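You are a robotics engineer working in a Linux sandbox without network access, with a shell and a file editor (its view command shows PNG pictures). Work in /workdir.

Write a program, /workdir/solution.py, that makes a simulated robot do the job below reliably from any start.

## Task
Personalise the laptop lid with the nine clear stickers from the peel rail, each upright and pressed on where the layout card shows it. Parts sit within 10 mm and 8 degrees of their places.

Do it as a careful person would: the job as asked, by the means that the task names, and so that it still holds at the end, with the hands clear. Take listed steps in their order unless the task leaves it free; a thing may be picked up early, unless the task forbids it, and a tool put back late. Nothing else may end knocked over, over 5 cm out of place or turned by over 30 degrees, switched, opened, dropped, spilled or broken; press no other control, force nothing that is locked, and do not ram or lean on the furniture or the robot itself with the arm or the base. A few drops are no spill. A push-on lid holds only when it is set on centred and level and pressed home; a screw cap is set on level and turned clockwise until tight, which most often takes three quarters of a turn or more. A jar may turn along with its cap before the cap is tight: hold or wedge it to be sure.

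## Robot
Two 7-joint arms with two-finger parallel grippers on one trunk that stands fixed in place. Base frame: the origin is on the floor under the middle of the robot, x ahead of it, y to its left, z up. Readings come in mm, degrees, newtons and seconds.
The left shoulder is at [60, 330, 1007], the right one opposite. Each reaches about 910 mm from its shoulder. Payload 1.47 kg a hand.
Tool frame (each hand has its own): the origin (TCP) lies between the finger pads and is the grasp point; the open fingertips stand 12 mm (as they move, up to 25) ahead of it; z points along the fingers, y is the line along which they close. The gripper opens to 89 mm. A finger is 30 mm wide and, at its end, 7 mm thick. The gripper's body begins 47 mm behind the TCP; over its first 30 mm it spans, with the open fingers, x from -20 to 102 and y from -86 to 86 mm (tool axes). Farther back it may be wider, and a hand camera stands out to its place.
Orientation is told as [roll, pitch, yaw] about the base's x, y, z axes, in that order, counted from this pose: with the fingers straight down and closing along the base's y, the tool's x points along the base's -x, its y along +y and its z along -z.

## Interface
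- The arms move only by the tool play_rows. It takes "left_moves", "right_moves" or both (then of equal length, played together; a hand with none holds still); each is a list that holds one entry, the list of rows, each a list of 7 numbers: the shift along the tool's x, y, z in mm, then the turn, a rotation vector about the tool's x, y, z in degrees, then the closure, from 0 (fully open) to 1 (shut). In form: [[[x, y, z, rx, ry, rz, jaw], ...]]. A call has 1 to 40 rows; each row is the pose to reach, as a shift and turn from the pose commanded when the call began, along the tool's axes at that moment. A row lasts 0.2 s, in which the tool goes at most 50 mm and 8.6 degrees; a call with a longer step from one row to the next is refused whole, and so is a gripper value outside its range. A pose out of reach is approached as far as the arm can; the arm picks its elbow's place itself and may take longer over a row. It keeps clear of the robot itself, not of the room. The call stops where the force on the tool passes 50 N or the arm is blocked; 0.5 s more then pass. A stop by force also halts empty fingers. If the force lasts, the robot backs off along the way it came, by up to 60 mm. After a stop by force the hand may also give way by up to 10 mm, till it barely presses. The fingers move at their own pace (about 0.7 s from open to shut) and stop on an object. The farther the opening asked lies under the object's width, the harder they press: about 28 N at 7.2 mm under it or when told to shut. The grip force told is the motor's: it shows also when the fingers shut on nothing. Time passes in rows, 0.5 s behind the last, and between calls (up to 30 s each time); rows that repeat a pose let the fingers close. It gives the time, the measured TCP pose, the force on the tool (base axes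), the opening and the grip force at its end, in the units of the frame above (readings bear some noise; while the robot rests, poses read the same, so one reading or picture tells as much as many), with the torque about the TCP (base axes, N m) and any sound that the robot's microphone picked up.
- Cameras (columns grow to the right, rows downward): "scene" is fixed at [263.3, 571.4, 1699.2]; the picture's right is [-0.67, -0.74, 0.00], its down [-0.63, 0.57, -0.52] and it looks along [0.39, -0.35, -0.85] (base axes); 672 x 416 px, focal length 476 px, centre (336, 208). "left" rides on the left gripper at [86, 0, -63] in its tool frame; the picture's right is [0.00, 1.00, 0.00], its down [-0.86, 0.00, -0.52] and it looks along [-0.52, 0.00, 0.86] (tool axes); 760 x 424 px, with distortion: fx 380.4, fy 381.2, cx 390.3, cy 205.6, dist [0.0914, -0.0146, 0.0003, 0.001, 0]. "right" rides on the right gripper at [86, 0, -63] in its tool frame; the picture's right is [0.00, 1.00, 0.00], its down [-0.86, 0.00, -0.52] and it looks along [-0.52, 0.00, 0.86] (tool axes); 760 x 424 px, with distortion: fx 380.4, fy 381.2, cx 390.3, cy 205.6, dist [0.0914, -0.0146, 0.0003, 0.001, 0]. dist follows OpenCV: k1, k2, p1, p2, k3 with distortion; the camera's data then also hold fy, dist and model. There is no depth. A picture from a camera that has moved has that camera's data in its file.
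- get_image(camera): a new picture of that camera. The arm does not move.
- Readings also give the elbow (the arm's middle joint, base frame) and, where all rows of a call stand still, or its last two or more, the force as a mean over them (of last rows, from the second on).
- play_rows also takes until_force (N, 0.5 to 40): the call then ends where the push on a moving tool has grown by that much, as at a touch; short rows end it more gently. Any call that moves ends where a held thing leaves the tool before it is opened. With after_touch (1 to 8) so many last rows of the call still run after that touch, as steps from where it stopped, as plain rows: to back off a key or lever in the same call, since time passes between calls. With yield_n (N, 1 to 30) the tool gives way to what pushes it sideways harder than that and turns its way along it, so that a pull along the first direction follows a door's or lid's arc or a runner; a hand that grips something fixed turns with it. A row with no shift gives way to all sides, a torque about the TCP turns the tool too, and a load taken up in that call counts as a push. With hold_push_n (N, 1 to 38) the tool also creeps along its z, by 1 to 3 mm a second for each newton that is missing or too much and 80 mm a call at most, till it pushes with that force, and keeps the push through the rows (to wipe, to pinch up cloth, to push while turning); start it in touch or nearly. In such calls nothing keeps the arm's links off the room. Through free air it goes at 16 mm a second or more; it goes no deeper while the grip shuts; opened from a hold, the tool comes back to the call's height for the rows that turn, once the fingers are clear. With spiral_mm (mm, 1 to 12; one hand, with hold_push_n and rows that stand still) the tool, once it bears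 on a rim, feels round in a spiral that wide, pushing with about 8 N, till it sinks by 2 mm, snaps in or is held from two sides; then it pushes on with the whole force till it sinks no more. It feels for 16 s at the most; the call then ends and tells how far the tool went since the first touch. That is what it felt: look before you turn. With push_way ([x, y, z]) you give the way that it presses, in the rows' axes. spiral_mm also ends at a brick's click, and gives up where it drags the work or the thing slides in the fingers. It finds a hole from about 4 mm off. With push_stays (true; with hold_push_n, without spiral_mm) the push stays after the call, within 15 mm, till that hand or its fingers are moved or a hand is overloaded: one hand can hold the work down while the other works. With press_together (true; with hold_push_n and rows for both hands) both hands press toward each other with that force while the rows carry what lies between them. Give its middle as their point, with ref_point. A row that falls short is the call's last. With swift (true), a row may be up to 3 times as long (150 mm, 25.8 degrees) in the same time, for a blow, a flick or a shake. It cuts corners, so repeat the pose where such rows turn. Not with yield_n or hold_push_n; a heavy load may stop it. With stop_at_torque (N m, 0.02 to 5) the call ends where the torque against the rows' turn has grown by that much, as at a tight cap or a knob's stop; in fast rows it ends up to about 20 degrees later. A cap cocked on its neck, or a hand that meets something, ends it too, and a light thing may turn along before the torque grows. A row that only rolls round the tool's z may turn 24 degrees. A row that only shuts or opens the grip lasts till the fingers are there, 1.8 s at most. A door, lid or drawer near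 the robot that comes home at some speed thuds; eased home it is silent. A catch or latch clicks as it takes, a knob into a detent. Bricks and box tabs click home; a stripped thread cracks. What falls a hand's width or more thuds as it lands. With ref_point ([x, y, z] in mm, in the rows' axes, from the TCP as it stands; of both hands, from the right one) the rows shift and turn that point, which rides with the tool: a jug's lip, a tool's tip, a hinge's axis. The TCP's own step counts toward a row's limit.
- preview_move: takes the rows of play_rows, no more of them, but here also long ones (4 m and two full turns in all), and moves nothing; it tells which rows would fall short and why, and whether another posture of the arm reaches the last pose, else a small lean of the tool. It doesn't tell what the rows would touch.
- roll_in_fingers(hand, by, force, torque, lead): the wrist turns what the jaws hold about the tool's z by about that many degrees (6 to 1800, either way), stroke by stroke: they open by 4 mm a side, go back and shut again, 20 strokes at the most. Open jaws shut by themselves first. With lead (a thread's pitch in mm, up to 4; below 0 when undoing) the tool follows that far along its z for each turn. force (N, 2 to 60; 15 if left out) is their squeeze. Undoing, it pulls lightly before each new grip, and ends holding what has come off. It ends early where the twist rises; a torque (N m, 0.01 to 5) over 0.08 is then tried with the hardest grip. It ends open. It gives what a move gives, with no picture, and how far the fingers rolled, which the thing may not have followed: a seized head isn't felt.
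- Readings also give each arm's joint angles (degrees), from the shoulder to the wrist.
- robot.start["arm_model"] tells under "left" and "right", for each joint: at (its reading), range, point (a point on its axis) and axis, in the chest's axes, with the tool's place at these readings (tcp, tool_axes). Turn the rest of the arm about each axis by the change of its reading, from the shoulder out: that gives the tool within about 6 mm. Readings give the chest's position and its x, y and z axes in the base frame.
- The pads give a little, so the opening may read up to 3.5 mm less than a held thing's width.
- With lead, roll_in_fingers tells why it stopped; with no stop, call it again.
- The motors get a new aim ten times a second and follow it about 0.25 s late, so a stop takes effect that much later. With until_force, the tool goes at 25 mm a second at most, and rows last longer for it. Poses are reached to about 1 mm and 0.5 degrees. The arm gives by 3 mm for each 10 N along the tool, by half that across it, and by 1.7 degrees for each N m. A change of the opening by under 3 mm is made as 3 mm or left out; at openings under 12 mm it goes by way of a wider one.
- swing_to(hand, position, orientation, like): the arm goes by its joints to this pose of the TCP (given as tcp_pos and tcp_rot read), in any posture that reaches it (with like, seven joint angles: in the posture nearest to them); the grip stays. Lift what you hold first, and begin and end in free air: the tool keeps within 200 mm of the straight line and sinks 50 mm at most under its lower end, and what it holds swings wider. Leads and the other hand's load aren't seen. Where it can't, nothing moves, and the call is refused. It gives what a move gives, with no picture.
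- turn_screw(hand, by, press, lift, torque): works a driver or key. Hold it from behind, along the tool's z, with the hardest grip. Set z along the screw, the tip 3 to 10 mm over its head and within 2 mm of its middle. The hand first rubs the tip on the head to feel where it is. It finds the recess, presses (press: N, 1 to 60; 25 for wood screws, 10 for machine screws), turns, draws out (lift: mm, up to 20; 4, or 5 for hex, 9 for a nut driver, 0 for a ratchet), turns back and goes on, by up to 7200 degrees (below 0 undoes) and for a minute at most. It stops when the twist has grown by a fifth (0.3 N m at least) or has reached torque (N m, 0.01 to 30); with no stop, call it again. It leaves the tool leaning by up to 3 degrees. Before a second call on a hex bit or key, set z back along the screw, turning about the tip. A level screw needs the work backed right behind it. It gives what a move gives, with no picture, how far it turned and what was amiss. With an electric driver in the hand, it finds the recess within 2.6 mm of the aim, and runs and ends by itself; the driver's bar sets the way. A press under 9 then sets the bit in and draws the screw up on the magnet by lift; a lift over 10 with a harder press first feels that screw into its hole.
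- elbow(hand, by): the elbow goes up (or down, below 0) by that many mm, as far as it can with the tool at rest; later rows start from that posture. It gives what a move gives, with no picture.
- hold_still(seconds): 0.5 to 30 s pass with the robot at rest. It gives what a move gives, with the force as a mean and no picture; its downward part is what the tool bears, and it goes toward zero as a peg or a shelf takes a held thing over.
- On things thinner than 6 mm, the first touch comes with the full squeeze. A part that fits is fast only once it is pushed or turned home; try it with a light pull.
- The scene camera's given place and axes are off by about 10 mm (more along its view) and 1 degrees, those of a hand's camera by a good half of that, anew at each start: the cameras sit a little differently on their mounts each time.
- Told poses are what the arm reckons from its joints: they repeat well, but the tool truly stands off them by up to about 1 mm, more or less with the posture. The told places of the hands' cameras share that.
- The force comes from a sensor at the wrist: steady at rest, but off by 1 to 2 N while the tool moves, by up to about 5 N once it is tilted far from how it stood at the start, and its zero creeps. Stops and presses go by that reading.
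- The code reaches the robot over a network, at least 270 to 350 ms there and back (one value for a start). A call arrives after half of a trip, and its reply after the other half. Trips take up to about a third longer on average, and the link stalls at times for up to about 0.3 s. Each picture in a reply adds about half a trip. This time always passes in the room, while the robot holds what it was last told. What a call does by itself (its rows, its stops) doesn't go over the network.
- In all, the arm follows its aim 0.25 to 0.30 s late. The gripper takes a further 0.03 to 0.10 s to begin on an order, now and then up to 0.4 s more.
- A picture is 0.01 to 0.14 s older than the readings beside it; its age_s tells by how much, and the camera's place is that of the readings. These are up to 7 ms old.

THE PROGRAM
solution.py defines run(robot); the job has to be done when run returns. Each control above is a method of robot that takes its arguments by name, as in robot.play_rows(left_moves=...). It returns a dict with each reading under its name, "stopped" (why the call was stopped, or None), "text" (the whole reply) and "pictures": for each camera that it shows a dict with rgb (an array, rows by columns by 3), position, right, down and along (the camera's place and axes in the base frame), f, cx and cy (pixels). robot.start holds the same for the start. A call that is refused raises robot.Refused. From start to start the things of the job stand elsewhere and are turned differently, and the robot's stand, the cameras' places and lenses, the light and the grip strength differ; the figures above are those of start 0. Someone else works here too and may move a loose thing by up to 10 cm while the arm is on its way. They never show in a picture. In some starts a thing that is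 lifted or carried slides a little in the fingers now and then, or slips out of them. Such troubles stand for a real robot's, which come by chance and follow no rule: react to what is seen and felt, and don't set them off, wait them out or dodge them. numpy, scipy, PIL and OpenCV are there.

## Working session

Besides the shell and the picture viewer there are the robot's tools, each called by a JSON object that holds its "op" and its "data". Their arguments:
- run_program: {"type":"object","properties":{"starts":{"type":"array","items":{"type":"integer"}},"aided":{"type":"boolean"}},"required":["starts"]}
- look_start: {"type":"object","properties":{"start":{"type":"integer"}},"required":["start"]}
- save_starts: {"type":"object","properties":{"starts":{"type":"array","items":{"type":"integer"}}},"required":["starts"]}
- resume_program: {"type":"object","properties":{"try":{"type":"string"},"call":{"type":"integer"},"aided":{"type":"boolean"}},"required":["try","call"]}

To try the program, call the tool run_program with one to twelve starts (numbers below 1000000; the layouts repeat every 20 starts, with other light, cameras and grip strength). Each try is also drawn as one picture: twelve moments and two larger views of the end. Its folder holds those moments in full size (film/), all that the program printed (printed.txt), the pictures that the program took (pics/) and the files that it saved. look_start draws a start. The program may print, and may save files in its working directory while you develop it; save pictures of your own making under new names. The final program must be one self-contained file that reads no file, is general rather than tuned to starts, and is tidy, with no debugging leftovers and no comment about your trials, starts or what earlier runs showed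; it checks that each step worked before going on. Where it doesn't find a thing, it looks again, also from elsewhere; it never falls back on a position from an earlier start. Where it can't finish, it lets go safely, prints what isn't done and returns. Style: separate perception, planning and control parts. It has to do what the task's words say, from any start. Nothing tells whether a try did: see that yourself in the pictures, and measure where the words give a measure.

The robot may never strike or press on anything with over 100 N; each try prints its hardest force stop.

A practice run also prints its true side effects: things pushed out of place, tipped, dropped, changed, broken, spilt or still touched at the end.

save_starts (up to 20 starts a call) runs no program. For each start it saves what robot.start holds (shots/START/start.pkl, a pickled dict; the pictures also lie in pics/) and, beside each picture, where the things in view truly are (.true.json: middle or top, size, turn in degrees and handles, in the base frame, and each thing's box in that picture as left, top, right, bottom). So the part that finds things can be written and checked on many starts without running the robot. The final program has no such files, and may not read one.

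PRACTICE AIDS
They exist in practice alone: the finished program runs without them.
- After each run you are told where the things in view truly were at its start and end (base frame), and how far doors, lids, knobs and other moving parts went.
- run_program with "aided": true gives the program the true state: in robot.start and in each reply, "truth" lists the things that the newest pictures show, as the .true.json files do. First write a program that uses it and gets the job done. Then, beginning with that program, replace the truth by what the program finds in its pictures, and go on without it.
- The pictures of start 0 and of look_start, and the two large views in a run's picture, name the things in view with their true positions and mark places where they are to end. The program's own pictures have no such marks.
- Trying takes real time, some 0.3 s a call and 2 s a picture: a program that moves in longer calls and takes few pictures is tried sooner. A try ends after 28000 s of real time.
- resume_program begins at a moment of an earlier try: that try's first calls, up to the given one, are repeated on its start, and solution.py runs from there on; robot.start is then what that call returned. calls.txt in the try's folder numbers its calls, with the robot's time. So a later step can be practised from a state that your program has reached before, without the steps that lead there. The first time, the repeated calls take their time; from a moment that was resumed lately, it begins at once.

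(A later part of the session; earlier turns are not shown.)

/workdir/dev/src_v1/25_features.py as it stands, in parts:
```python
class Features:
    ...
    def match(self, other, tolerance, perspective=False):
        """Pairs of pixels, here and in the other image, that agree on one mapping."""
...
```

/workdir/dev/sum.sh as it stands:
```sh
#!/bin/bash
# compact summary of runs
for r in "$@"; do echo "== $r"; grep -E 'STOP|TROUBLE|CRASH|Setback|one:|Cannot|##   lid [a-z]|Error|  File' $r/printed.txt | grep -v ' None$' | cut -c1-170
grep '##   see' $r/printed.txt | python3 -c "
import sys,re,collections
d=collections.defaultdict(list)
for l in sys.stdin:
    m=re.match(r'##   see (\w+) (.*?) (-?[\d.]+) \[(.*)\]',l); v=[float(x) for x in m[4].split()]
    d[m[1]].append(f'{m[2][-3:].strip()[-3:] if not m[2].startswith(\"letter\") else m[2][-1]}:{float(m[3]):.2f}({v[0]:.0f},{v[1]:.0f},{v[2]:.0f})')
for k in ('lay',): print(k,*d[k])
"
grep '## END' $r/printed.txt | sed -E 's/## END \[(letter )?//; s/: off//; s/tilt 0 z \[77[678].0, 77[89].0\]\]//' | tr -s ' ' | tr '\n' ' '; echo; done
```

```bash
cd /workdir/dev; ./sum.sh ../runs/048_*; cat ../runs/048_*/printed.txt | grep rolled | python3 -c "
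import sys,re,numpy as np
v=np.array([[float(x) for x in re.match(r'##   rolled (\S+) \[(.*?), (.*?), (.*?)\]',l).groups()] for l in sys.stdin]); print(len(v),v.min(0),v.mean(0),v.max(0))"
```

```text
== ../runs/048_start310
##   STOP call 130 play_rows stopped in row 2 (left hand): the force on the tool passed its limit at 50 N (the readings are from after the stop); the commanded pose is no
Done: all 9 stickers are pressed on where the card shows them.
lay sun:0.73(0,-0,-3) fir:0.79(-0,-2,-3) ain:0.92(0,-1,3) n:0.90(0,-0,3) o:0.91(0,-2,0) r:0.86(-1,-0,3) e:0.87(-1,0,-3) i:0.95(-1,1,-3) d:0.88(-1,-1,3)
fir [0.6 1.6 0. ]  sun [0.8 2.9 0. ]  mountain [-2. 0.9 0. ]  r [-1. 1.2 0. ]  i [1. 1.5 0. ]  d [-1. 2. 0.]  e [-1. 1. 0.]  o [0. 0.3 0. ]  n [-1. 1.5 0. ]  
== ../runs/048_start311
Done: all 9 stickers are pressed on where the card shows them.
lay sun:0.75(2,1,-3) fir:0.62(1,-2,6) ain:0.83(-0,-1,3) r:0.85(1,-2,6) n:0.88(0,-1,3) i:0.96(1,-0,0) o:0.86(1,-0,-3) d:0.85(0,-1,6) e:0.83(-0,-0,0)
fir [-0.4 0.6 0. ]  sun [2.8 3.9 0. ]  mountain [-1. 1.9 0. ]  r [1. 0.2 0. ]  i [2. 0.5 0. ]  d [0. 2. 0.]  e [0. 2. 0.]  o [1. 2.3 0. ]  n [0. 0.5 0. ]  
== ../runs/048_start313
##   STOP call 117 play_rows stopped in row 2 (left hand): the force on the tool passed its limit at 50 N (the readings are from after the stop); the commanded pose is no
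Not done: the sticker for +133 mm across and +51 mm up from the lid's print is not seen at its place.
lay sun:0.80(1,-2,-3) fir:0.90(0,0,0) ain:0.91(0,-1,0) r:0.88(0,0,3) n:0.88(0,-1,3) i:0.96(2,-0,0) o:0.90(-0,1,-3) d:0.87(-0,0,0) e:0.87(-0,-1,-3)
fir [-4.4 2.6 1. ]  sun [12.8 1.9 -4. ]  mountain [-2. 0.9 0. ]  r [-1. 2.2 0. ]  i [1. 1.5 0. ]  d [-1. 3. 0.]  e [2. 1. 0.]  o [-1. 3.3 0. ]  n [-1. 1.5 -1. ]  
== ../runs/048_start314
Done: all 9 stickers are pressed on where the card shows them.
lay sun:0.81(0,-2,-3) fir:0.93(2,-2,-3) ain:0.91(0,-2,-3) n:0.87(0,-1,0) o:0.94(0,-1,0) r:0.86(-0,-1,0) e:0.87(0,-1,-6) i:0.98(1,-3,0) d:0.87(0,-1,0)
fir [1.6 0.6 0. ]  sun [ 0.8 -0.1 0. ]  mountain [ 0. -0.1 0. ]  r [0. 0.2 0. ]  i [ 2. -1.5 -1. ]  d [0. 1. 0.]  e [0. 0. 0.]  o [1. 1.3 0. ]  n [0. 0.5 0. ]  
== ../runs/048_start316
Done: all 9 stickers are pressed on where the card shows them.
lay sun:0.73(1,-2,-3) ain:0.88(0,-4,-3) fir:0.87(-0,-2,-3) n:0.89(0,-1,3) o:0.92(-1,-1,0) e:0.88(-0,-1,-3) d:0.90(0,-0,0) r:0.89(1,-1,3) i:0.97(2,-2,-3)
fir [-0.4 1.6 0. ]  sun [1.8 1.9 0. ]  mountain [ 0. -0.1 0. ]  r [0. 0.2 0. ]  i [ 3. -1.5 0. ]  d [0. 1. 0.]  e [-1. 0. 0.]  o [-1. 1.3 0. ]  n [3. 0.5 0. ]  
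== ../runs/048_start318
Done: all 9 stickers are pressed on where the card shows them.
lay sun:0.89(2,-3,0) fir:0.92(1,-3,0) ain:0.91(2,-4,0) n:0.88(-0,-2,3) o:0.89(1,-0,0) r:0.85(1,-1,6) e:0.84(-0,0,-3) i:0.97(2,-3,0) d:0.85(1,0,3)
fir [ 1.6 -2.4 0. ]  sun [ 3.8 -1.1 0. ]  mountain [ 2. -2.1 0. ]  r [1. 1.2 0. ]  i [ 3. -2.5 0. ]  d [1. 2. 0.]  e [ 0. 2. -1.]  o [ 1. 2.3 -1. ]  n [-1. -0.5 0. ]  
== ../runs/048_start319
##   TROUBLE in read_card only 3 stickers were read off the card
##   TROUBLE in hand_over the left hand did not reach its pose
Setback with the sticker for +133 mm across and +52 mm up from the lid's print: the left hand did not reach its pose.
##   TROUBLE in put_back the right hand did not reach its pose
Cannot go on: the right hand did not reach its pose.
Not done: no sticker was put on.
lay
fir [-150.4 -581.4 -9. ] tilt 0 z [810.0, 810.0]] sun [-175.2 -183.1 -8. ] tilt 32 z [905.0, 933.0]] mountain [-149. -478.1 -9. ] tilt 0 z [810.0, 810.0]] r [ -32. -522.8 -9. ] tilt 0 z [810.0, 810.0]] i [ -71. -727.5 -9. ] tilt 0 z [810.0, 810.0]] d [ -24. -389. -9.] tilt 0 z [810.0, 810.0]] e [ -47. -494. -9.] tilt 0 z [810.0, 810.0]] o [ -55. -460.7 -9. ] tilt 0 z [810.0, 810.0]] n [ -9. -120.5 -9. ] tilt 0 z [810.0, 810.0]] 
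== ../runs/048_start329
##   lid tick_off 1010 [-4.5  0.9  0.7]
##   STOP call 242 play_rows stopped in row 11 (left hand): the force on the tool changed by as much as was asked; the commanded pose now lies on the row's line, as far a
Not done: the sticker for -32 mm across and -96 mm up from the lid's print is not seen at its place.
lay r:0.94(-2,-0,6) i:0.94(1,-0,0) d:0.93(-0,-0,3) e:0.92(-1,0,3) n:0.94(-1,1,3) o:0.92(-1,0,3) fir:0.94(0,3,0) ain:0.69(1,1,-6) sun:0.88(-1,2,0)
fir [-0.5 3.6 0. ]  sun [-0.1 3.4 0. ]  mountain [-1. 1.6 0. ]  r [-1.6 1.1 0. ]  i [0.9 0.3 0. ]  d [-82.8 -4.3 32. ] tilt 1 z [740.0, 741.0]] e [-1. 1.8 0. ]  o [-0.9 2. 0. ]  n [-1.5 1.2 0. ]  
63 [ 1.  -3.7 -1.4 -0.3] [ 2.28412698 -0.06825397 -0.25873016  0.52857143] [3.8 2.1 0.6 4.5]
```

```bash
cd /workdir/runs; echo 310; grep -B7 -A6 'STOP' 048_start310/printed.txt | cut -c1-330; echo 313; grep -v '^##    [a-z]' 048_start313/printed.txt | sed -n 1,42p | cut -c1-250; echo 329;  grep -B22 -A8 'STOP' 048_start329/printed.txt | cut -c1-250; echo 319; grep -v '^$' 048_start319/printed.txt | grep -v '^##    [a-z]' | grep -v END | cut -c1-250
```

```text
310
##   see lies_in_place fir 0.98 [0.1 1.9 0. ]
##   see peel mountain 0.99 [-0.9 -1.2  0. ]
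## peel call 121 t 280.4 w 0.4 38.1 [mountain: off [-121.  -478.1   -7. ] tilt 32 z [905.0, 933.0]]
##   Fetch(side='left', dip=30, spin=90)
##   rolled 2.8 [-0.3, 0.0, 0.6] [mountain: off [5.  0.9 0. ] tilt 0 z [777.0, 795.0]]
##   see lay mountain 0.92 [ 0.  -0.9  3. ]
## lay call 129 t 294.6 w 0.4 38.1 [mountain: off [6.  0.9 0. ] tilt 0 z [777.0, 795.0]]
##   STOP call 130 play_rows stopped in row 2 (left hand): the force on the tool passed its limit at 50 N (the readings are from after the stop); the commanded pose is now the measured one ['hold_push_n', 'push_way'] clock: 296.3 left_tcp_pos: [690.9, 169.9, 803.4] left_tcp_rot: [1.9, 0.1, 90.0] left_wrist_force: [-0.4, 0.0, 1.2
## release call 134 t 303.4 w 0.0 38.1 [mountain: off [-2.   0.9  0. ] tilt 0 z [777.0, 778.0]]
## rub_down call 139 t 316.5 w 0.0 38.1 [mountain: off [-2.   0.9  0. ] tilt 0 z [777.0, 778.0]]
##   see lies_in_place mountain 0.94 [0.7 0.1 3. ]
##   see peel letter n 0.98 [-1.2 -0.1  0. ]
## peel call 149 t 333.3 w 0.4 38.1 [letter n: off [   7.  -119.5   -7. ] tilt 31 z [906.0, 933.0]]
##   Fetch(side='left', dip=30, spin=90)
313
##   felt [708.5 359.1 778.1] [708.5 359.1 778.1]
## read_card call 26 t 65.0 w 0.0 88.8 
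##   lid [713.9 352.3 778.1] -0.0 mount [-1.1 -4.1  8.7 -0.3 -0.2 -0.1] 9
## survey_rail call 35 t 81.5 w 88.8 88.8 
##   see peel sun 0.95 [-0.3 -0.1  0. ]
## peel call 43 t 108.0 w 88.8 0.4 [sun: off [-191.2 -234.1    0. ] tilt 32 z [907.0, 934.0]]
## hand_over call 51 t 128.2 w 0.4 38.1 [sun: off [-336.2 -217.1 -179. ] tilt 90 z [997.0, 1040.0]]
##   Fetch(side='right', dip=30, spin=90)
##   rolled 2.0 [-0.3, -0.1, 0.0] [sun: off [-7.2  0.9  0. ] tilt 11 z [777.0, 798.0]]
##   see lay sun 0.8 [ 1.3 -2.1 -3. ]
## lay call 61 t 148.1 w 0.4 38.1 [sun: off [-7.2  0.9  0. ] tilt 0 z [777.0, 795.0]]
## release call 65 t 156.1 w 0.0 38.1 [sun: off [12.8  1.9 -4. ] tilt 0 z [777.0, 778.0]]
## rub_down call 71 t 174.2 w 0.0 38.1 [sun: off [12.8  1.9 -4. ] tilt 0 z [777.0, 778.0]]
##   see lies_in_place sun 0.98 [13.5  0.7 -3. ]
##   see lies_in_place sun 1.0 [13.5  0.1 -3. ]
##   see lies_in_place sun 0.99 [13.3  0.5 -3. ]
##   see lies_in_place sun 0.99 [13.4  0.5 -3. ]
## rub_down call 89 t 212.7 w 0.0 38.1 [sun: off [12.8  1.9 -4. ] tilt 0 z [777.0, 778.0]]
##   see peel fir 0.99 [-0.4 -0.8  0. ]
## peel call 98 t 234.4 w 88.8 0.4 [fir: off [-152.4 -634.4    0. ] tilt 31 z [908.0, 935.0]]
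##   REFUSED call 100 swing_to right [   5.   -5.  -12.  141.   81.   90. -137.] it found no way there; nothing moved
## hand_over call 107 t 256.3 w 0.4 38.1 [fir: off [-297.4 -471.4 -176. ] tilt 90 z [997.0, 1040.0]]
##   Fetch(side='right', dip=30, spin=90)
##   rolled 1.9 [-0.1, -0.3, 0.5] [fir: off [-9.4  2.6  0. ] tilt 0 z [777.0, 795.0]]
##   see lay fir 0.9 [0.4 0.4 0. ]
## lay call 116 t 273.3 w 0.4 38.1 [fir: off [-9.4  2.6  0. ] tilt 0 z [777.0, 795.0]]
##   STOP call 117 play_rows stopped in row 2 (left hand): the force on the tool passed its limit at 50 N (the readings are from after the stop); the commanded pose is now the measured one ['hold_push_n', 'push_way'] clock: 274.9 left_tcp_pos: [735.7
## release call 120 t 280.2 w 0.0 38.1 [fir: off [-4.4  1.6  1. ] tilt 0 z [777.0, 778.0]]
## rub_down call 126 t 298.1 w 0.0 38.1 [fir: off [-4.4  1.6  1. ] tilt 0 z [777.0, 778.0]]
##   see lies_in_place fir 0.99 [-3.7  1.1  0. ]
##   see peel mountain 0.99 [ 0.1 -0.   0. ]
## peel call 135 t 312.4 w 0.4 38.1 [mountain: off [-124.  -535.1    1. ] tilt 31 z [906.0, 933.0]]
##   Fetch(side='left', dip=30, spin=90)
##   rolled 1.7 [0.1, -0.1, 0.1] [mountain: off [ 6.  -0.1  0. ] tilt 1 z [777.0, 795.0]]
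##   see lay mountain 0.91 [ 0.5 -1.   0. ]
## lay call 143 t 325.9 w 0.4 38.1 [mountain: off [ 7.  -0.1  0. ] tilt 0 z [777.0, 795.0]]
## release call 147 t 333.6 w 0.0 38.1 [mountain: off [-2.  -0.1  0. ] tilt 0 z [777.0, 778.0]]
## rub_down call 152 t 346.8 w 0.0 38.1 [mountain: off [-2.  -0.1  0. ] tilt 0 z [777.0, 778.0]]
##   see lies_in_place mountain 0.95 [ 0.7 -0.5  3. ]
##   see peel letter r 0.98 [-0.  -0.4  0. ]
## peel call 161 t 361.8 w 0.4 38.1 [letter r: off [ -41.  -575.8    1. ] tilt 31 z [905.0, 932.0]]
##   Fetch(side='left', dip=30, spin=90)
329
##   see lies_in_place letter e 0.99 [-1.5  1.5  0. ]
##   see peel letter n 0.98 [-0.   0.6  0. ]
## peel call 182 t 384.5 w 0.5 37.9 [letter n: off [121.7 405.2 168. ] tilt 31 z [907.0, 933.0]]
##   Fetch(side='left', dip=30, spin=90)
##   rolled 2.9 [0.5, -0.1, 0.1] [letter n: off [7.6 1.9 0. ] tilt 7 z [777.0, 797.0]]
##   see lay letter n 0.94 [-1.3  0.7  3. ]
## lay call 190 t 399.4 w 0.5 37.9 [letter n: off [7.6 1.9 0. ] tilt 0 z [778.0, 795.0]]
## release call 194 t 407.1 w 0.0 37.9 [letter n: off [-1.5  1.2  0. ] tilt 0 z [777.0, 778.0]]
## rub_down call 200 t 425.5 w 0.0 37.9 [letter n: off [-1.5  1.2  0. ] tilt 0 z [777.0, 778.0]]
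##   see lies_in_place letter n 0.98 [-1.7  1.1  0. ]
##   see peel letter o 0.98 [-0.2  0.6  0. ]
## peel call 209 t 439.8 w 0.5 37.9 [letter o: off [185.  654.9 169. ] tilt 31 z [907.0, 934.0]]
##   Fetch(side='left', dip=30, spin=90)
##   rolled 1.6 [0.9, -0.1, 0.3] [letter o: off [8.1 2.7 0. ] tilt 9 z [777.0, 798.0]]
##   see lay letter o 0.92 [-1.3  0.4  3. ]
## lay call 217 t 454.1 w 0.5 37.9 [letter o: off [7.1 2.8 0. ] tilt 0 z [777.0, 795.0]]
## release call 221 t 461.8 w 0.0 37.9 [letter o: off [-0.9  2.   0. ] tilt 0 z [777.0, 778.0]]
## rub_down call 227 t 479.8 w 0.0 37.9 [letter o: off [-0.9  2.   0. ] tilt 0 z [777.0, 778.0]]
##   see lies_in_place letter o 0.99 [-1.7  1.4  0. ]
##   see peel fir 0.99 [-0.4  0.8  0. ]
## peel call 236 t 494.2 w 0.5 37.9 [fir: off [ 51.2 338.  168. ] tilt 31 z [907.0, 934.0]]
##   Fetch(side='left', dip=30, spin=90)
##   STOP call 242 play_rows stopped in row 11 (left hand): the force on the tool changed by as much as was asked; the commanded pose now lies on the row's line, as far along as the tool got ['until_force'] clock: 506.9 left_tcp_pos: [579.4, 135.4, 8
##   rolled 3.8 [-0.4, -0.3, 0.2] [fir: off [9.4 2.3 0. ] tilt 10 z [778.0, 798.0]]
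##   see lay fir 0.94 [0.1 2.6 0. ]
## lay call 244 t 509.2 w 0.5 37.9 [fir: off [7.5 3.3 0. ] tilt 0 z [777.0, 795.0]]
## release call 248 t 516.9 w 0.0 37.9 [fir: off [-0.5  3.6  0. ] tilt 0 z [777.0, 778.0]]
## rub_down call 255 t 536.6 w 0.0 37.9 [fir: off [-0.5  3.6  0. ] tilt 0 z [777.0, 778.0]]
##   lid tick_off 1010 None
##   see lies_in_place fir 0.98 [-0.3  2.7  0. ]
##   see peel mountain 0.98 [-0.7  0.2  0. ]
319
##   felt [703.5 340.1 777.9] [703.5 340.1 777.8]
##   TROUBLE in read_card only 3 stickers were read off the card
## read_card call 26 t 66.2 w 0.0 88.9 
##   lid [712.6 350.7 777.8] -0.0 mount [ 7.7  8.7 -3.5 -0.2  0.3  0.1] 0
##   felt [710.1 356.4 777.2] [710.1 356.4 777.5]
## read_card call 53 t 135.0 w 0.0 88.9 
##   lid [712.2 353.2 777.5] -0.2 mount [ 7.8  8.7 -3.3 -0.2  0.3  0.1] 9
## survey_rail call 62 t 154.0 w 88.9 88.9 
##   see peel sun 0.94 [ 0.4 -0.7  0. ]
## peel call 70 t 179.1 w 88.9 0.4 [sun: off [-175.2 -180.1   -9. ] tilt 31 z [905.0, 932.0]]
##   REFUSED call 71 swing_to left [   2.    5.  -10.  141.   86.  100. -147.] it found no way there; nothing moved
##   REFUSED call 72 swing_to left [   2.    5.  -10.  141.   86.  100. -147.] it found no way there; nothing moved
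##   REFUSED call 72 swing_to left [ -4.   3.  -2. 132.  72.  92. -84.] it found no way there; nothing moved
##   TROUBLE in hand_over the left hand did not reach its pose
## hand_over call 75 t 189.8 w 39.4 0.4 [sun: off [-175.2 -182.1   -8. ] tilt 32 z [905.0, 933.0]]
Setback with the sticker for +133 mm across and +52 mm up from the lid's print: the left hand did not reach its pose.
##   REFUSED call 75 swing_to right [  43.   19.    7.  113.  -86.   50. -149.] it found no way there; nothing moved
##   REFUSED call 75 swing_to right [  42.   18.    7.  114.  -87.   49. -148.] it found no way there; nothing moved
##   REFUSED call 76 swing_to right [  42.   18.    7.  114.  -87.   49. -148.] it found no way there; nothing moved
##   REFUSED call 79 swing_to right [  43.   19.    7.  113.  -86.   50. -149.] it found no way there; nothing moved
##   REFUSED call 79 swing_to right [  42.   18.    7.  114.  -87.   49. -148.] it found no way there; nothing moved
##   REFUSED call 82 swing_to right [  43.   19.    7.  113.  -86.   50. -149.] it found no way there; nothing moved
##   TROUBLE in put_back the right hand did not reach its pose
## put_back call 86 t 205.0 w 38.6 0.4 [sun: off [-175.2 -183.1   -8. ] tilt 32 z [905.0, 933.0]]
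Cannot go on: the right hand did not reach its pose.
Not done: no sticker was put on.
```

```bash
cd /workdir/dev; ls; wc -l src/*; cat mk2.sh; cat src/40_plan.py
```

```text
d1.py
e1.py
e10.py
e11.py
e12.py
e13.py
e14.py
e15.py
e16.py
e17.py
e18.py
e19.py
e2.py
e20.py
e21.py
e22.py
e23.py
e24.py
e25.py
e3.py
e4.py
e5.py
e6.py
e7.py
e8.py
e9.py
ed.py
ev.py
exp.py
kin.py
layouts.py
lib.py
mk.sh
mk2.sh
mont.py
oldlay.py
reach.py
rp.py
show.py
spy.py
src
src_v1
sum.sh
t1.py
t10.py
t11.py
t12.py
t13.py
t14.py
t15.py
t16.py
t17.py
t2.py
t3.py
t4.py
t5.py
t6.py
t7.py
t8.py
t9.py
t9b.py
tol.py
two.py
vis.py
  173 src/10_geometry.py
  100 src/20_picture.py
   71 src/25_features.py
  222 src/30_card.py
   72 src/35_rail.py
  141 src/40_plan.py
  118 src/50_control.py
  337 src/60_task.py
 1234 total
#!/bin/bash
cat /workdir/dev/src/*.py "$@" > /workdir/solution.py


# ----------------------------------------------------------------------------
# Planning
# ----------------------------------------------------------------------------

PICK_DIPS = (30, 42)
LAY_DIPS = (95, 92, 100, 105)           # past upright, so that the leading finger lands on the sticker first
MAKESHIFT_LAY_DIPS = (88, 82, 75, 68, 62, 57)
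RIGHT_ARM_REST = Pose(np.array([180.0, -830.0, 1070.0]), hand_axes(-80, 90, -90))
MEETING_PLACE = np.array([430.0, 0.0, 1020.0])
HAND_OVER_GAP = 26.5                    # between the two hands' fingertips, so that each holds one tab

# First looks over the table: point looked at, distance, heading of the hand.
CARD_SEARCH = (([740, 310], 520, 0), ([740, 450], 560, 15), ([760, 80], 560, -10), ([720, -200], 560, -30))
RAIL_SEARCH = (([610, -130], 450, -20), ([640, -230], 540, -30), ([520, -80], 540, -20), ([650, 150], 560, 0))

# Views that calibrate the camera over the lid: distance, dip, spin, how far off the middle of the picture.
CALIBRATION_VIEWS = ((300, 80, 25, 0.0), (250, 75, 90, 0.4), (170, 85, 90, -0.5),
                     (260, 62, 180, 0.0), (180, 65, 180, 0.4), (210, 75, 250, 0.5))


def view_of(target, distance, axes, aside=0.0):
    """The pose from which the hand's camera sees the target past the fingers."""
    return Pose(target - axes @ (CAMERA_SEAT + distance * (CAMERA_CLEAR_RAY + [0, aside, 0])), axes)


def views_of(target, distance, heading, dip, spin, aside=0.0):
    """That pose and stand-ins for it, for the case that it is out of reach."""
    return [view_of(target, distance + lean * 2, hand_axes(heading, dip - lean, spin + more), aside)
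            for lean in (0, 10, 20, 30) for more in (0, 12, 25)]


def rail_views(line, left_end, right_end):
    """Choices of poses for close views of a row that reaches so far to the left and right of `line`."""
    middle, quarter = (left_end + right_end) / 2, (left_end - right_end) / 4
    return [views_of(line.point(0, middle + quarter), 250, line.heading, 90, 10),
            views_of(line.point(0, middle - quarter), 270, line.heading - 25, 85, 25),
            views_of(line.point(0, middle - 1.5 * quarter), 300, line.heading - 60, 65, 25)]


def lid_views(point):
    """Choices of poses for wide views of a point on the lid, from several sides on account of glare."""
    return [views_of(point, distance, 0, dip, spin)
            for distance, dip, spin in ((400, 70, 180), (300, 70, 20), (300, 80, 90))]


def fingertips_at(point, axes):
    return Pose(point - FINGERTIP * axes[:, 2], axes)


def fold_of(sticker):
    """Where the tab at the near end of a sticker folds up."""
    return sticker.moved(TAB - STICKER_LENGTH / 2, 0)


def pinch_pose(fold, dip, spin, depth=GRIP_DEPTH):
    """The hand's pose when it holds the tab that rises from this fold."""
    axes = hand_axes(fold.heading, dip, spin)
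    return fingertips_at(fold.position - (TAB - depth) * axes[:, 2], axes)


class Peel:
    """The way to pinch the end of a sticker that overhangs the rail, and to peel it off."""

    def __init__(self, sticker, dip, spin):
        creep = (dip - PICK_DIPS[0]) / 6        # a steeper pinch draws the tab out a little as it shuts
        self.sticker, grip = sticker, pinch_pose(fold_of(sticker), dip, spin, GRIP_DEPTH + creep)
        along, ahead = grip.axes[:, 2], heading_vector(sticker.heading)
        self.ready = grip.shifted(35 * UP - 45 * along)
        self.entry = self.ready.shifted(50 * UP)
        self.approach = [grip.shifted(-back * along) for back in (30, 15, 0, 0, 0)]
        self.lift = [grip.shifted(up * UP + on * ahead) for up, on in ((5, 0), (15, 3), (40, 10), (80, 10), (115, -10))]
        self.key_poses = [self.entry, grip, self.lift[-1]]


def meeting_poses(side):
    """A hand's poses before and at a hand-over; the sticker stands on edge, so that it cannot droop."""
    axes = hand_axes(90, 5, 180) if side == "right" else hand_axes(-90, -5, 180)
    meeting = fingertips_at(MEETING_PLACE - HAND_OVER_GAP / 2 * axes[:, 2], axes)
    return [meeting.shifted(-90 * axes[:, 2]), meeting]


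@dataclass(frozen=True)
class Fetch:
    """Which hand peels a sticker, and how. After a hand-over the left hand holds it by its upper end."""
    side: str
    dip: float
    spin: float

    @property
    def by_top(self):
        return self.side == "right"

    @property
    def free_rows(self):
        """The rows of the motif that the left hand's fingers leave in view."""
        half = round(STICKER_LENGTH * Motif.SCALE / 2)
        return slice(half, None) if self.by_top else slice(half)


class LayDown:
    """The way to roll a sticker down from its free end, to let go of it and to rub it."""

    def __init__(self, place, fetch, dip, lid):
        lying = place.moved(0, 0, 180) if fetch.by_top else place
        self.ahead = ahead = heading_vector(lying.heading)
        self.pins = dip > 85        # whether the leading finger lands on the sticker, which else slips on a little
        fold, spin = fold_of(lying).moved(-1 if self.pins else -2.5, 0), -fetch.spin if fetch.by_top else fetch.spin
        self.down = down = pinch_pose(fold, dip, spin)

        # The free end lands a little beyond its place and is drawn back, since slack film jams under the fingers.
        first_dip = min(dip, LAY_DIPS[0])
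        on, up = 2 * TAB * (1 - np.cos(np.radians(first_dip))), 2 * TAB * np.sin(np.radians(first_dip))
        stations = ((first_dip, on + 18, up + 6), (first_dip, on + 3, up - 5), (dip, 4, 11), (dip, 0, 2))
        self.roll = [pinch_pose(fold, held_at, spin).shifted(on * ahead + up * UP) for held_at, on, up in stations]
        self.outlook = view_of(lid.position, 270, turn("y", -10) @ down.axes)
        self.hover = down.shifted(90 * UP + 30 * ahead)
        self.key_poses = [self.outlook, self.hover, self.roll[0], down, down.shifted(-30 * ahead)]

        # The lower edge of the shut fingertips rubs the middle of the sticker, then its whole face.
        edge, end, side = np.sign(dip - 90) * FINGER_THICKNESS, STICKER_LENGTH / 2 - 4, 4
        stops = ((0, 0), (end, 0), (end, side), (-end, side), (-end, -side), (end, -side))
        self.strokes = [fingertips_at(lying.point(on - edge, left), down.axes) for on, left in stops]


def plan_lay_down(kinematics, place, fetch, lid, dips=LAY_DIPS):
    """The first way to lay the sticker that the arm can reach, or None."""
    ways = (LayDown(place, fetch, dip, lid) for dip in dips)
    return next((way for way in ways if kinematics.posture(way.key_poses) is not None), None)


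def plan_fetch(kinematics, sticker, place, lid, ruled_out):
    """The simplest way to get a sticker into the left hand such that it can then be laid."""
    for lay_dips in (LAY_DIPS, MAKESHIFT_LAY_DIPS):
        for side, spin, dip in itertools.product(("left", "right"), (90, -90), PICK_DIPS):
            fetch = Fetch(side, dip, spin)
            if (fetch not in ruled_out and kinematics[side].posture(Peel(sticker, dip, spin).key_poses) is not None
                    and plan_lay_down(kinematics["left"], place, fetch, lid, lay_dips) is not None):
                return fetch
    raise Trouble("neither hand can reach it")
```

```bash
cd /workdir/dev; cat src/50_control.py src/60_task.py
```

```text
# ----------------------------------------------------------------------------
# Control
# ----------------------------------------------------------------------------

class OutOfReach(Trouble):
    """An arm did not get to a pose."""


class Arm:
    """Moves one hand in base-frame poses; `readings` are the robot's latest, shared by both arms."""

    def __init__(self, robot, side, readings):
        self.robot, self.side, self.readings = robot, side, readings
        self.kinematics = Kinematics(robot.start, side)
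        self.mount = Mount()
        self.opening = FULL_OPENING

    def reading(self, name):
        return self.readings[f"{self.side}_{name}"]

    @property
    def pose(self):
        return Pose(np.array(self.reading("tcp_pos"), float), turn("xyz", self.reading("tcp_rot")) @ FINGERS_DOWN)

    @property
    def joints(self):
        return np.array(self.reading("joint angles"), float)

    def holds_film(self):
        return self.opening == 0 and self.reading("width") > 0.15

    def photograph(self):
        return Picture(self.robot.get_image(camera=self.side)["pictures"][self.side], self.mount)

    def command(self, control, **arguments):
        try:
            self.readings.update(control(**arguments))
        except self.robot.Refused as refusal:
            raise OutOfReach(f"a move of the {self.side} arm was refused ({refusal})") from refusal

    def follow(self, way, step=40.0, opening=None, **options):
        """Go through the poses of `way` in rows of at most `step`, while the fingers go to `opening`."""
        opening = self.opening if opening is None else opening
        start = last = self.pose
        rows = []
        for goal in way:
            shift, rotation = goal.position - last.position, last.turn_to(goal)
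            count = int(max(np.linalg.norm(shift) / step, np.linalg.norm(rotation) / 8)) + 1
            for share in np.arange(1, count + 1) / count:
                here = Pose(last.position + share * shift,
                            last.axes @ Rotation.from_rotvec(share * rotation, degrees=True).as_matrix())
                rows.append([*(start.axes.T @ (here.position - start.position)).tolist(),
                             *start.turn_to(here).tolist(), 1 - opening / FULL_OPENING])
            last = goal
        self.command(self.robot.play_rows, **{f"{self.side}_moves": [rows]}, **options)
        self.opening = opening

    def press(self, force, way=None, **options):
        """Push straight down with that force, on the spot or along `way`."""
        self.follow(way or [self.pose] * 7, hold_push_n=force, push_way=(self.pose.axes.T @ -UP).tolist(), **options)

    def stroke(self, force, way, step):
        """Push down along `way`, taken level from where the hand is; what a stop cuts short is made up."""
        for _ in range(3):
            level = self.pose.position[2]
            self.press(force, [pose.shifted((level - pose.position[2]) * UP) for pose in way], step=step)
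            if np.linalg.norm((self.pose.position - way[-1].position)[:2]) < 4:
                return

    def move(self, way, step=40.0):
        """Follow `way` through free air and make sure that the hand has come to its end."""
        self.follow(way, step)
        for _ in range(2):
            may_go_on = self.pose.is_near(way[-1], 25, 8) or "left the tool" in (self.readings["stopped"] or "")
            if may_go_on and not self.pose.is_near(way[-1], 1.5, 1) and not self.is_pushing():
                self.follow([way[-1]] * 2)
        if not self.pose.is_near(way[-1], 4, 2):
            raise OutOfReach(f"the {self.side} hand did not reach its pose")

    def is_pushing(self):
        return np.linalg.norm(self.reading("wrist_force")) > 10

    def rise_to(self, height):
        if self.pose.position[2] < height:
            self.follow([self.pose.shifted((height - self.pose.position[2]) * UP)], step=20)

    def set_opening(self, opening):
        if opening != self.opening:
            self.follow([self.pose], opening=opening)

    def first_reachable(self, poses):
        return next((pose for pose in poses if self.kinematics.posture([pose]) is not None), poses[-1])

    def travel(self, poses):
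        """Go through free air to the first pose, in a posture from which the others can follow."""
        posture = self.kinematics.posture(poses, self.joints)
        if posture is None:
            raise OutOfReach(f"a pose is out of the {self.side} arm's reach")
        self.swing(poses[0], posture)
        if not self.pose.is_near(poses[0], 4, 2):
            self.move(poses[:1])

    def swing(self, goal, posture, splits=2):
        """Swing by the joints; a swing that is too wide for one go is made in halves."""
        angles = Rotation.from_matrix(goal.axes @ FINGERS_DOWN).as_euler("xyz", degrees=True)
        try:
            self.command(self.robot.swing_to, hand=self.side, position=goal.position.tolist(),
                         orientation=angles.tolist(), like=posture.tolist())
        except OutOfReach:
            if not splits:
                return self.move([goal])
            halfway = (self.joints + posture) / 2
            stop = self.kinematics.forward(halfway)[0]
            stop.position[2] = max(stop.position[2], goal.position[2], self.pose.position[2])
            self.swing(stop, halfway, splits - 1)
            self.swing(goal, posture, splits - 1)


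ATTEMPTS = 5
CLEAR_HEIGHT = WORK_HEIGHT + 130
PINCH_OPENING = 38.0
RELEASE_OPENING = 16.0
LIGHT_FORCE = 3.0
TOUCH_FORCE = 5.0
TACK_FORCE = 12.0
WIPE_FORCE = 8.0
RUB_FORCE = 15.0
LAYING_TOLERANCE = 5.0


class Job:
    def __init__(self, robot):
        readings = dict(robot.start)
        self.left, self.right = Arm(robot, "left", readings), Arm(robot, "right", readings)
        self.arms = {"left": self.left, "right": self.right}
        self.lid = None
        self.motifs = []
        self.on_rail = {}           # motif: its spot, as last seen
        self.laid = set()
        self.ruled_out = set()      # ways to fetch that an arm did not manage
        self.last_peel = None       # arm and way

    # Looking

    def look(self, choices):
        self.left.travel([self.left.first_reachable(choices)])
        return self.left.photograph()

    def study_lid_and_card(self):
        """Find the card and the lid, calibrate the camera over the lid, and read the layout."""
        trouble = Trouble("no layout card was found")
        for attempt, (point, distance, heading) in enumerate(2 * CARD_SEARCH):
            try:
                self.left.rise_to(CLEAR_HEIGHT)
                self.left.set_opening(FULL_OPENING)
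                overview = self.look(views_of(np.r_[point, WORK_HEIGHT], distance, heading, 85, 15))
                card = find_card(overview)
                if card is not None:
                    return self.read_card(overview, card, 270 + 15 * attempt)
            except Trouble as error:
                trouble = error
        raise trouble

    def read_card(self, overview, rough_card, distance):
        sides = [self.look(views_of(rough_card, distance + 20, heading, 68, 10)) for heading in (-22, 22)]
        card = fit_card(sides, rough_card)
        middle = overview.hits([overview.project(rough_card)], card.centre, card.normal)[0]
        front = self.look(views_of(middle, distance, heading_of(-card.normal), 60, 0))

        rough_print = find_print(front, card, overview)
        if rough_print is None:
            wider = self.look(views_of(np.r_[middle[:2] - [250, 0], WORK_HEIGHT], 560, 0, 90, 15))
            rough_print = find_print(front, card, wider)
        if rough_print is None:
            raise Trouble("the lid that the card shows was not found")
        views = [self.look(views_of(rough_print, reach, 0, dip, spin, aside))
                 for reach, dip, spin, aside in CALIBRATION_VIEWS]
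        on_lid = self.feel_lid(np.r_[rough_print[:2], calibrate(self.left.mount, views, rough_print)])
        calibrate(self.left.mount, views, on_lid, height_known=True)
        self.lid = Lid(views[3], on_lid, front, fit_card(sides + [front], middle))
        self.motifs = read_layout(front, self.lid)

    def feel_lid(self, point):
        """The point at the height where the fingertips meet the lid."""
        arm, touch = self.left, fingertips_at(point, hand_axes(0, 90, 90))
        arm.set_opening(0)
        arm.travel([touch.shifted(100 * UP), touch])
        arm.move([touch.shifted(40 * UP), touch.shifted(10 * UP)], step=20)
        arm.press(TOUCH_FORCE, [arm.pose] * 12)
        error = arm.pose.position[2] - touch.position[2]
        arm.rise_to(CLEAR_HEIGHT)
        if abs(error) > 8:
            raise Trouble("the lid is not at the height where it was seen")
        return point + error * UP

    def survey_rail(self, motifs):
        """Find those stickers on the rail; looks from elsewhere while some stay unseen."""
        self.on_rail = {}
        self.left.set_opening(FULL_OPENING)
        for point, distance, heading in RAIL_SEARCH:
            try:
                overview = self.look(views_of(np.r_[point, WORK_HEIGHT], distance, heading, 85, 20))
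                rough = list(find_row(overview, motifs, self.lid).values())
                if rough:
                    lefts = [rough[0].offset_of(spot)[1] for spot in rough]
                    views = [self.look(choices) for choices in rail_views(rough[0], max(lefts), min(lefts))]
                    self.on_rail = max(measure_row(views, motifs, rough[0]), self.on_rail, key=len)
            except Trouble:
                continue
            if len(self.on_rail) == len(motifs):
                return

    def track_lid(self, picture, reach=120):
        """Take over the lid's place from a picture; tells whether the picture showed it."""
        spot = self.lid.locate(picture, reach)
        if spot is not None and not spot.is_near(self.lid.spot, 1.5, 0.7):
            self.lid.spot = spot
        return spot is not None

    def search_lid(self):
        if not any(self.track_lid(self.look(choices), 220) for choices in lid_views(self.lid.spot.position)):
            raise Trouble("the lid was not found again")

    def unconfirmed(self, motifs):
        """Those stickers that no look, from here or from other sides, shows lying at their places."""
        missing = list(motifs)

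        def tick_off(picture):
            self.track_lid(picture)
            missing[:] = [motif for motif in missing if not lies_in_place(picture, motif, self.lid.place_of(motif))]

        tick_off(self.left.photograph())
        for motif in motifs:
            for choices in lid_views(self.lid.place_of(motif).position):
                if motif in missing:
                    tick_off(self.look(choices))
        return missing

    # Fetching

    def fetch(self, motif, leeway):
        """Get a sticker from the rail into the left hand."""
        sticker = self.on_rail[motif]
        fetch = plan_fetch({side: arm.kinematics for side, arm in self.arms.items()}, sticker,
                           self.lid.place_of(motif), self.lid.spot, self.ruled_out)
        try:
            self.peel(self.arms[fetch.side], motif, Peel(sticker, fetch.dip, fetch.spin), leeway)
        except OutOfReach:
            self.ruled_out.add(fetch)
            raise
        del self.on_rail[motif]
        if fetch.side == "right":
            self.hand_over(self.right, self.left)
            self.right.travel([RIGHT_ARM_REST])
        return fetch

    def peel(self, arm, motif, way, leeway):
        """Pinch the sticker and lift it off the rail, if a last look shows it within `leeway` of its spot."""
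        sticker = way.sticker
        if arm is self.right:
            self.left.set_opening(FULL_OPENING)
            self.left.travel([self.left.first_reachable(views_of(sticker.position, 340, sticker.heading - 75, 60, 10))])
        arm.set_opening(PINCH_OPENING)
        arm.travel(way.key_poses)
        arm.move([way.ready])
        score, seen = match_motif(self.left.photograph(), motif, sticker, 14)
        if score < GOOD_MATCH - 0.02 * leeway or not seen.is_near(sticker, leeway, 1):
            raise Trouble("it no longer lies where it was seen")
        arm.move(way.approach)
        arm.set_opening(0)
        self.last_peel = arm, way
        arm.move(way.lift)
        if not arm.holds_film():
            raise Trouble("the fingers missed it")

    def hand_over(self, giver, taker):
        (giver_back, give), (taker_back, take) = meeting_poses(giver.side), meeting_poses(taker.side)
        taker.set_opening(PINCH_OPENING)
        taker.travel([taker_back, take])
        giver.travel([giver_back, give])
        giver.move([give])
        for opening in (PINCH_OPENING, 60, FULL_OPENING):
            if not giver.holds_film():
                raise Trouble(f"it slipped out of the {giver.side} hand")
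            taker.set_opening(opening)
            taker.move([take, take])
            taker.set_opening(0)
            if taker.holds_film():
                giver.set_opening(PINCH_OPENING)
                return giver.move([giver_back], step=15)
            taker.set_opening(opening)
            taker.move([taker_back])
        raise Trouble(f"the {taker.side} hand missed it")

    def put_back(self):
        """Return the sticker in hand to where it was peeled off."""
        arm, way = self.last_peel
        if not arm.holds_film():
            self.hand_over(self.left, arm)
        arm.travel(way.key_poses[::-1])
        arm.move(way.lift[::-1] + way.approach[-1:], step=20)
        arm.set_opening(PINCH_OPENING)
        arm.move(way.approach[::-1] + [way.ready, way.entry], step=15)

    # Placing

    def plan_laying(self, motif, fetch, correction):
        place = self.lid.place_of(motif).moved(*correction)
        way = plan_lay_down(self.left.kinematics, place, fetch, self.lid.spot, LAY_DIPS + MAKESHIFT_LAY_DIPS)
        if way is None:
            raise Trouble("its place is out of reach")
        return way

    def hover_over(self, motif, fetch, correction=(0, 0)):
        """Bring the hand over a sticker's place, with looks at the lid; gives the way down and the last picture."""
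        arm = self.left
        for _ in range(ATTEMPTS):
            lid, way = self.lid.spot, self.plan_laying(motif, fetch, correction)
            arm.travel(way.key_poses)
            if not self.track_lid(arm.photograph()):
                self.search_lid()
            elif self.lid.spot.is_near(lid, 10, 4):
                arm.move([way.hover])
                picture = arm.photograph()
                self.track_lid(picture)
                if self.lid.spot is lid:
                    return way, picture
                arm.rise_to(way.outlook.position[2])
        raise Trouble("the lid does not keep still")

    def touch_down(self, way):
        """Roll the sticker down and press its fold on the lid; tells whether the hand got there."""
        arm = self.left
        if not arm.holds_film():
            raise Trouble("it slipped out of the fingers")
        arm.move(2 * way.roll[:1])
        arm.follow(way.roll[1:], step=8, until_force=TACK_FORCE)
        if arm.pose.is_near(way.down, 12, 3):
            arm.press(TACK_FORCE if way.pins else LIGHT_FORCE)
        return arm.pose.is_near(way.down, 9, 3)

    def lay(self, motif, fetch):
        """Lay the sticker on its place; while the fingers still hold it, a look tells whether to lay it anew."""
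        arm, correction = self.left, np.zeros(2)
        for attempts_left in (3, 2, 1, 0):
            way, before = self.hover_over(motif, fetch, correction)
            if self.touch_down(way):
                place, after = self.lid.place_of(motif), arm.photograph()
                if not attempts_left:
                    return way
                if lid_kept_still(before, after, place):
                    score, seen = match_motif(after, motif, place, 15, range(-6, 7, 3), fetch.free_rows)
                    miss = place.offset_of(seen)[:2]
                    if score < GOOD_MATCH or np.linalg.norm(miss) < LAYING_TOLERANCE:
                        return way
                    correction -= miss
            arm.move([pose for pose in way.roll[::-1] if pose.position[2] > arm.pose.position[2]] + [way.hover])
        raise Trouble("it did not come down on the lid")

    def release(self, way):
        """Open under pressure and wipe the tab down; a slanted hand lets the tab slide off its lower finger."""
        arm = self.left
        if way.pins:
            arm.press(TACK_FORCE, [arm.pose.shifted(-2 * way.ahead)] * 5, opening=RELEASE_OPENING)
            arm.stroke(WIPE_FORCE, [way.down.shifted(-26 * way.ahead)], step=3)
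        else:
            arm.press(LIGHT_FORCE, [arm.pose] * 5, opening=RELEASE_OPENING)
            arm.follow([arm.pose.shifted(3 * UP - back * way.ahead) for back in (3, 30)], step=3)
        arm.follow([arm.pose.shifted(24 * UP - 5 * way.ahead)], step=8)
        arm.set_opening(0)
        if arm.holds_film():
            raise Trouble("it stuck to the fingers")

    def rub_down(self, way):
        """Rub the sticker flat; tells whether the fingertips met the lid for that."""
        arm, (middle, *strokes) = self.left, way.strokes
        arm.move([middle.shifted(18 * UP), middle.shifted(4 * UP)], step=15)
        arm.press(RUB_FORCE)
        on_lid = arm.pose.position[2] > middle.position[2] - 5
        if on_lid:
            arm.stroke(RUB_FORCE, strokes, step=5)
        arm.rise_to(middle.position[2] + 25)
        arm.move([way.hover], step=30)
        return on_lid

    def apply(self, motif, leeway):
        fetch = self.fetch(motif, leeway)
        way = self.lay(motif, fetch)
        self.release(way)
        self.laid.add(motif)
        lid = self.lid.spot
        if not self.rub_down(way) or self.unconfirmed([motif]) or not self.lid.spot.is_near(lid, 4, 2):
            self.rub_down(self.hover_over(motif, fetch)[0])
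        self.left.rise_to(CLEAR_HEIGHT + 30)

    # The whole job

    def recover(self):
        """Get both hands clear and empty."""
        for arm in self.arms.values():
            arm.rise_to(CLEAR_HEIGHT)
        if any(arm.holds_film() for arm in self.arms.values()):
            self.put_back()
        if not self.right.pose.is_near(RIGHT_ARM_REST, 30, 30):
            self.right.travel([RIGHT_ARM_REST])

    def stretch_for(self, motif):
        return np.linalg.norm(self.lid.place_of(motif).position - self.left.kinematics.shoulder)

    def apply_all(self):
        """Put the stickers on, from the far side of the lid to the near one."""
        setbacks = Counter()
        while waiting := [motif for motif in self.motifs if motif not in self.laid and setbacks[motif] < ATTEMPTS]:
            if not self.on_rail.keys() & waiting:
                self.survey_rail([motif for motif in self.motifs if motif not in self.laid])
            if not self.on_rail.keys() & waiting:
                raise Trouble(f"{len(waiting)} of the stickers were not found on the rail")
            motif = max(self.on_rail.keys() & waiting, key=self.stretch_for)
            try:
                self.apply(motif, leeway=4 + 2 * setbacks[motif])
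                self.ruled_out.clear()
            except Trouble as trouble:
                print(f"Setback with {motif}: {trouble}.")
                setbacks[motif] += 1
                if motif not in self.on_rail or not isinstance(trouble, OutOfReach):
                    self.on_rail = {}
                self.recover()

    def do(self):
        try:
            self.right.travel([RIGHT_ARM_REST])
            self.study_lid_and_card()
            self.apply_all()
        except Trouble as trouble:
            print(f"Cannot go on: {trouble}.")
        for arm in self.arms.values():
            arm.rise_to(CLEAR_HEIGHT)
        if not self.laid:
            raise Trouble("no sticker was put on")
        self.search_lid()
        laid = [motif for motif in self.motifs if motif in self.laid]
        faults = ([f"{motif} was not put on" for motif in self.motifs if motif not in laid]
                  + [f"{motif} is not seen at its place" for motif in self.unconfirmed(laid)])
        if faults:
            raise Trouble("; ".join(faults))


def run(robot):
    try:
        Job(robot).do()
        print(f"Done: all {STICKER_COUNT} stickers are pressed on where the card shows them.")
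    except Trouble as trouble:
        print(f"Not done: {trouble}.")
```

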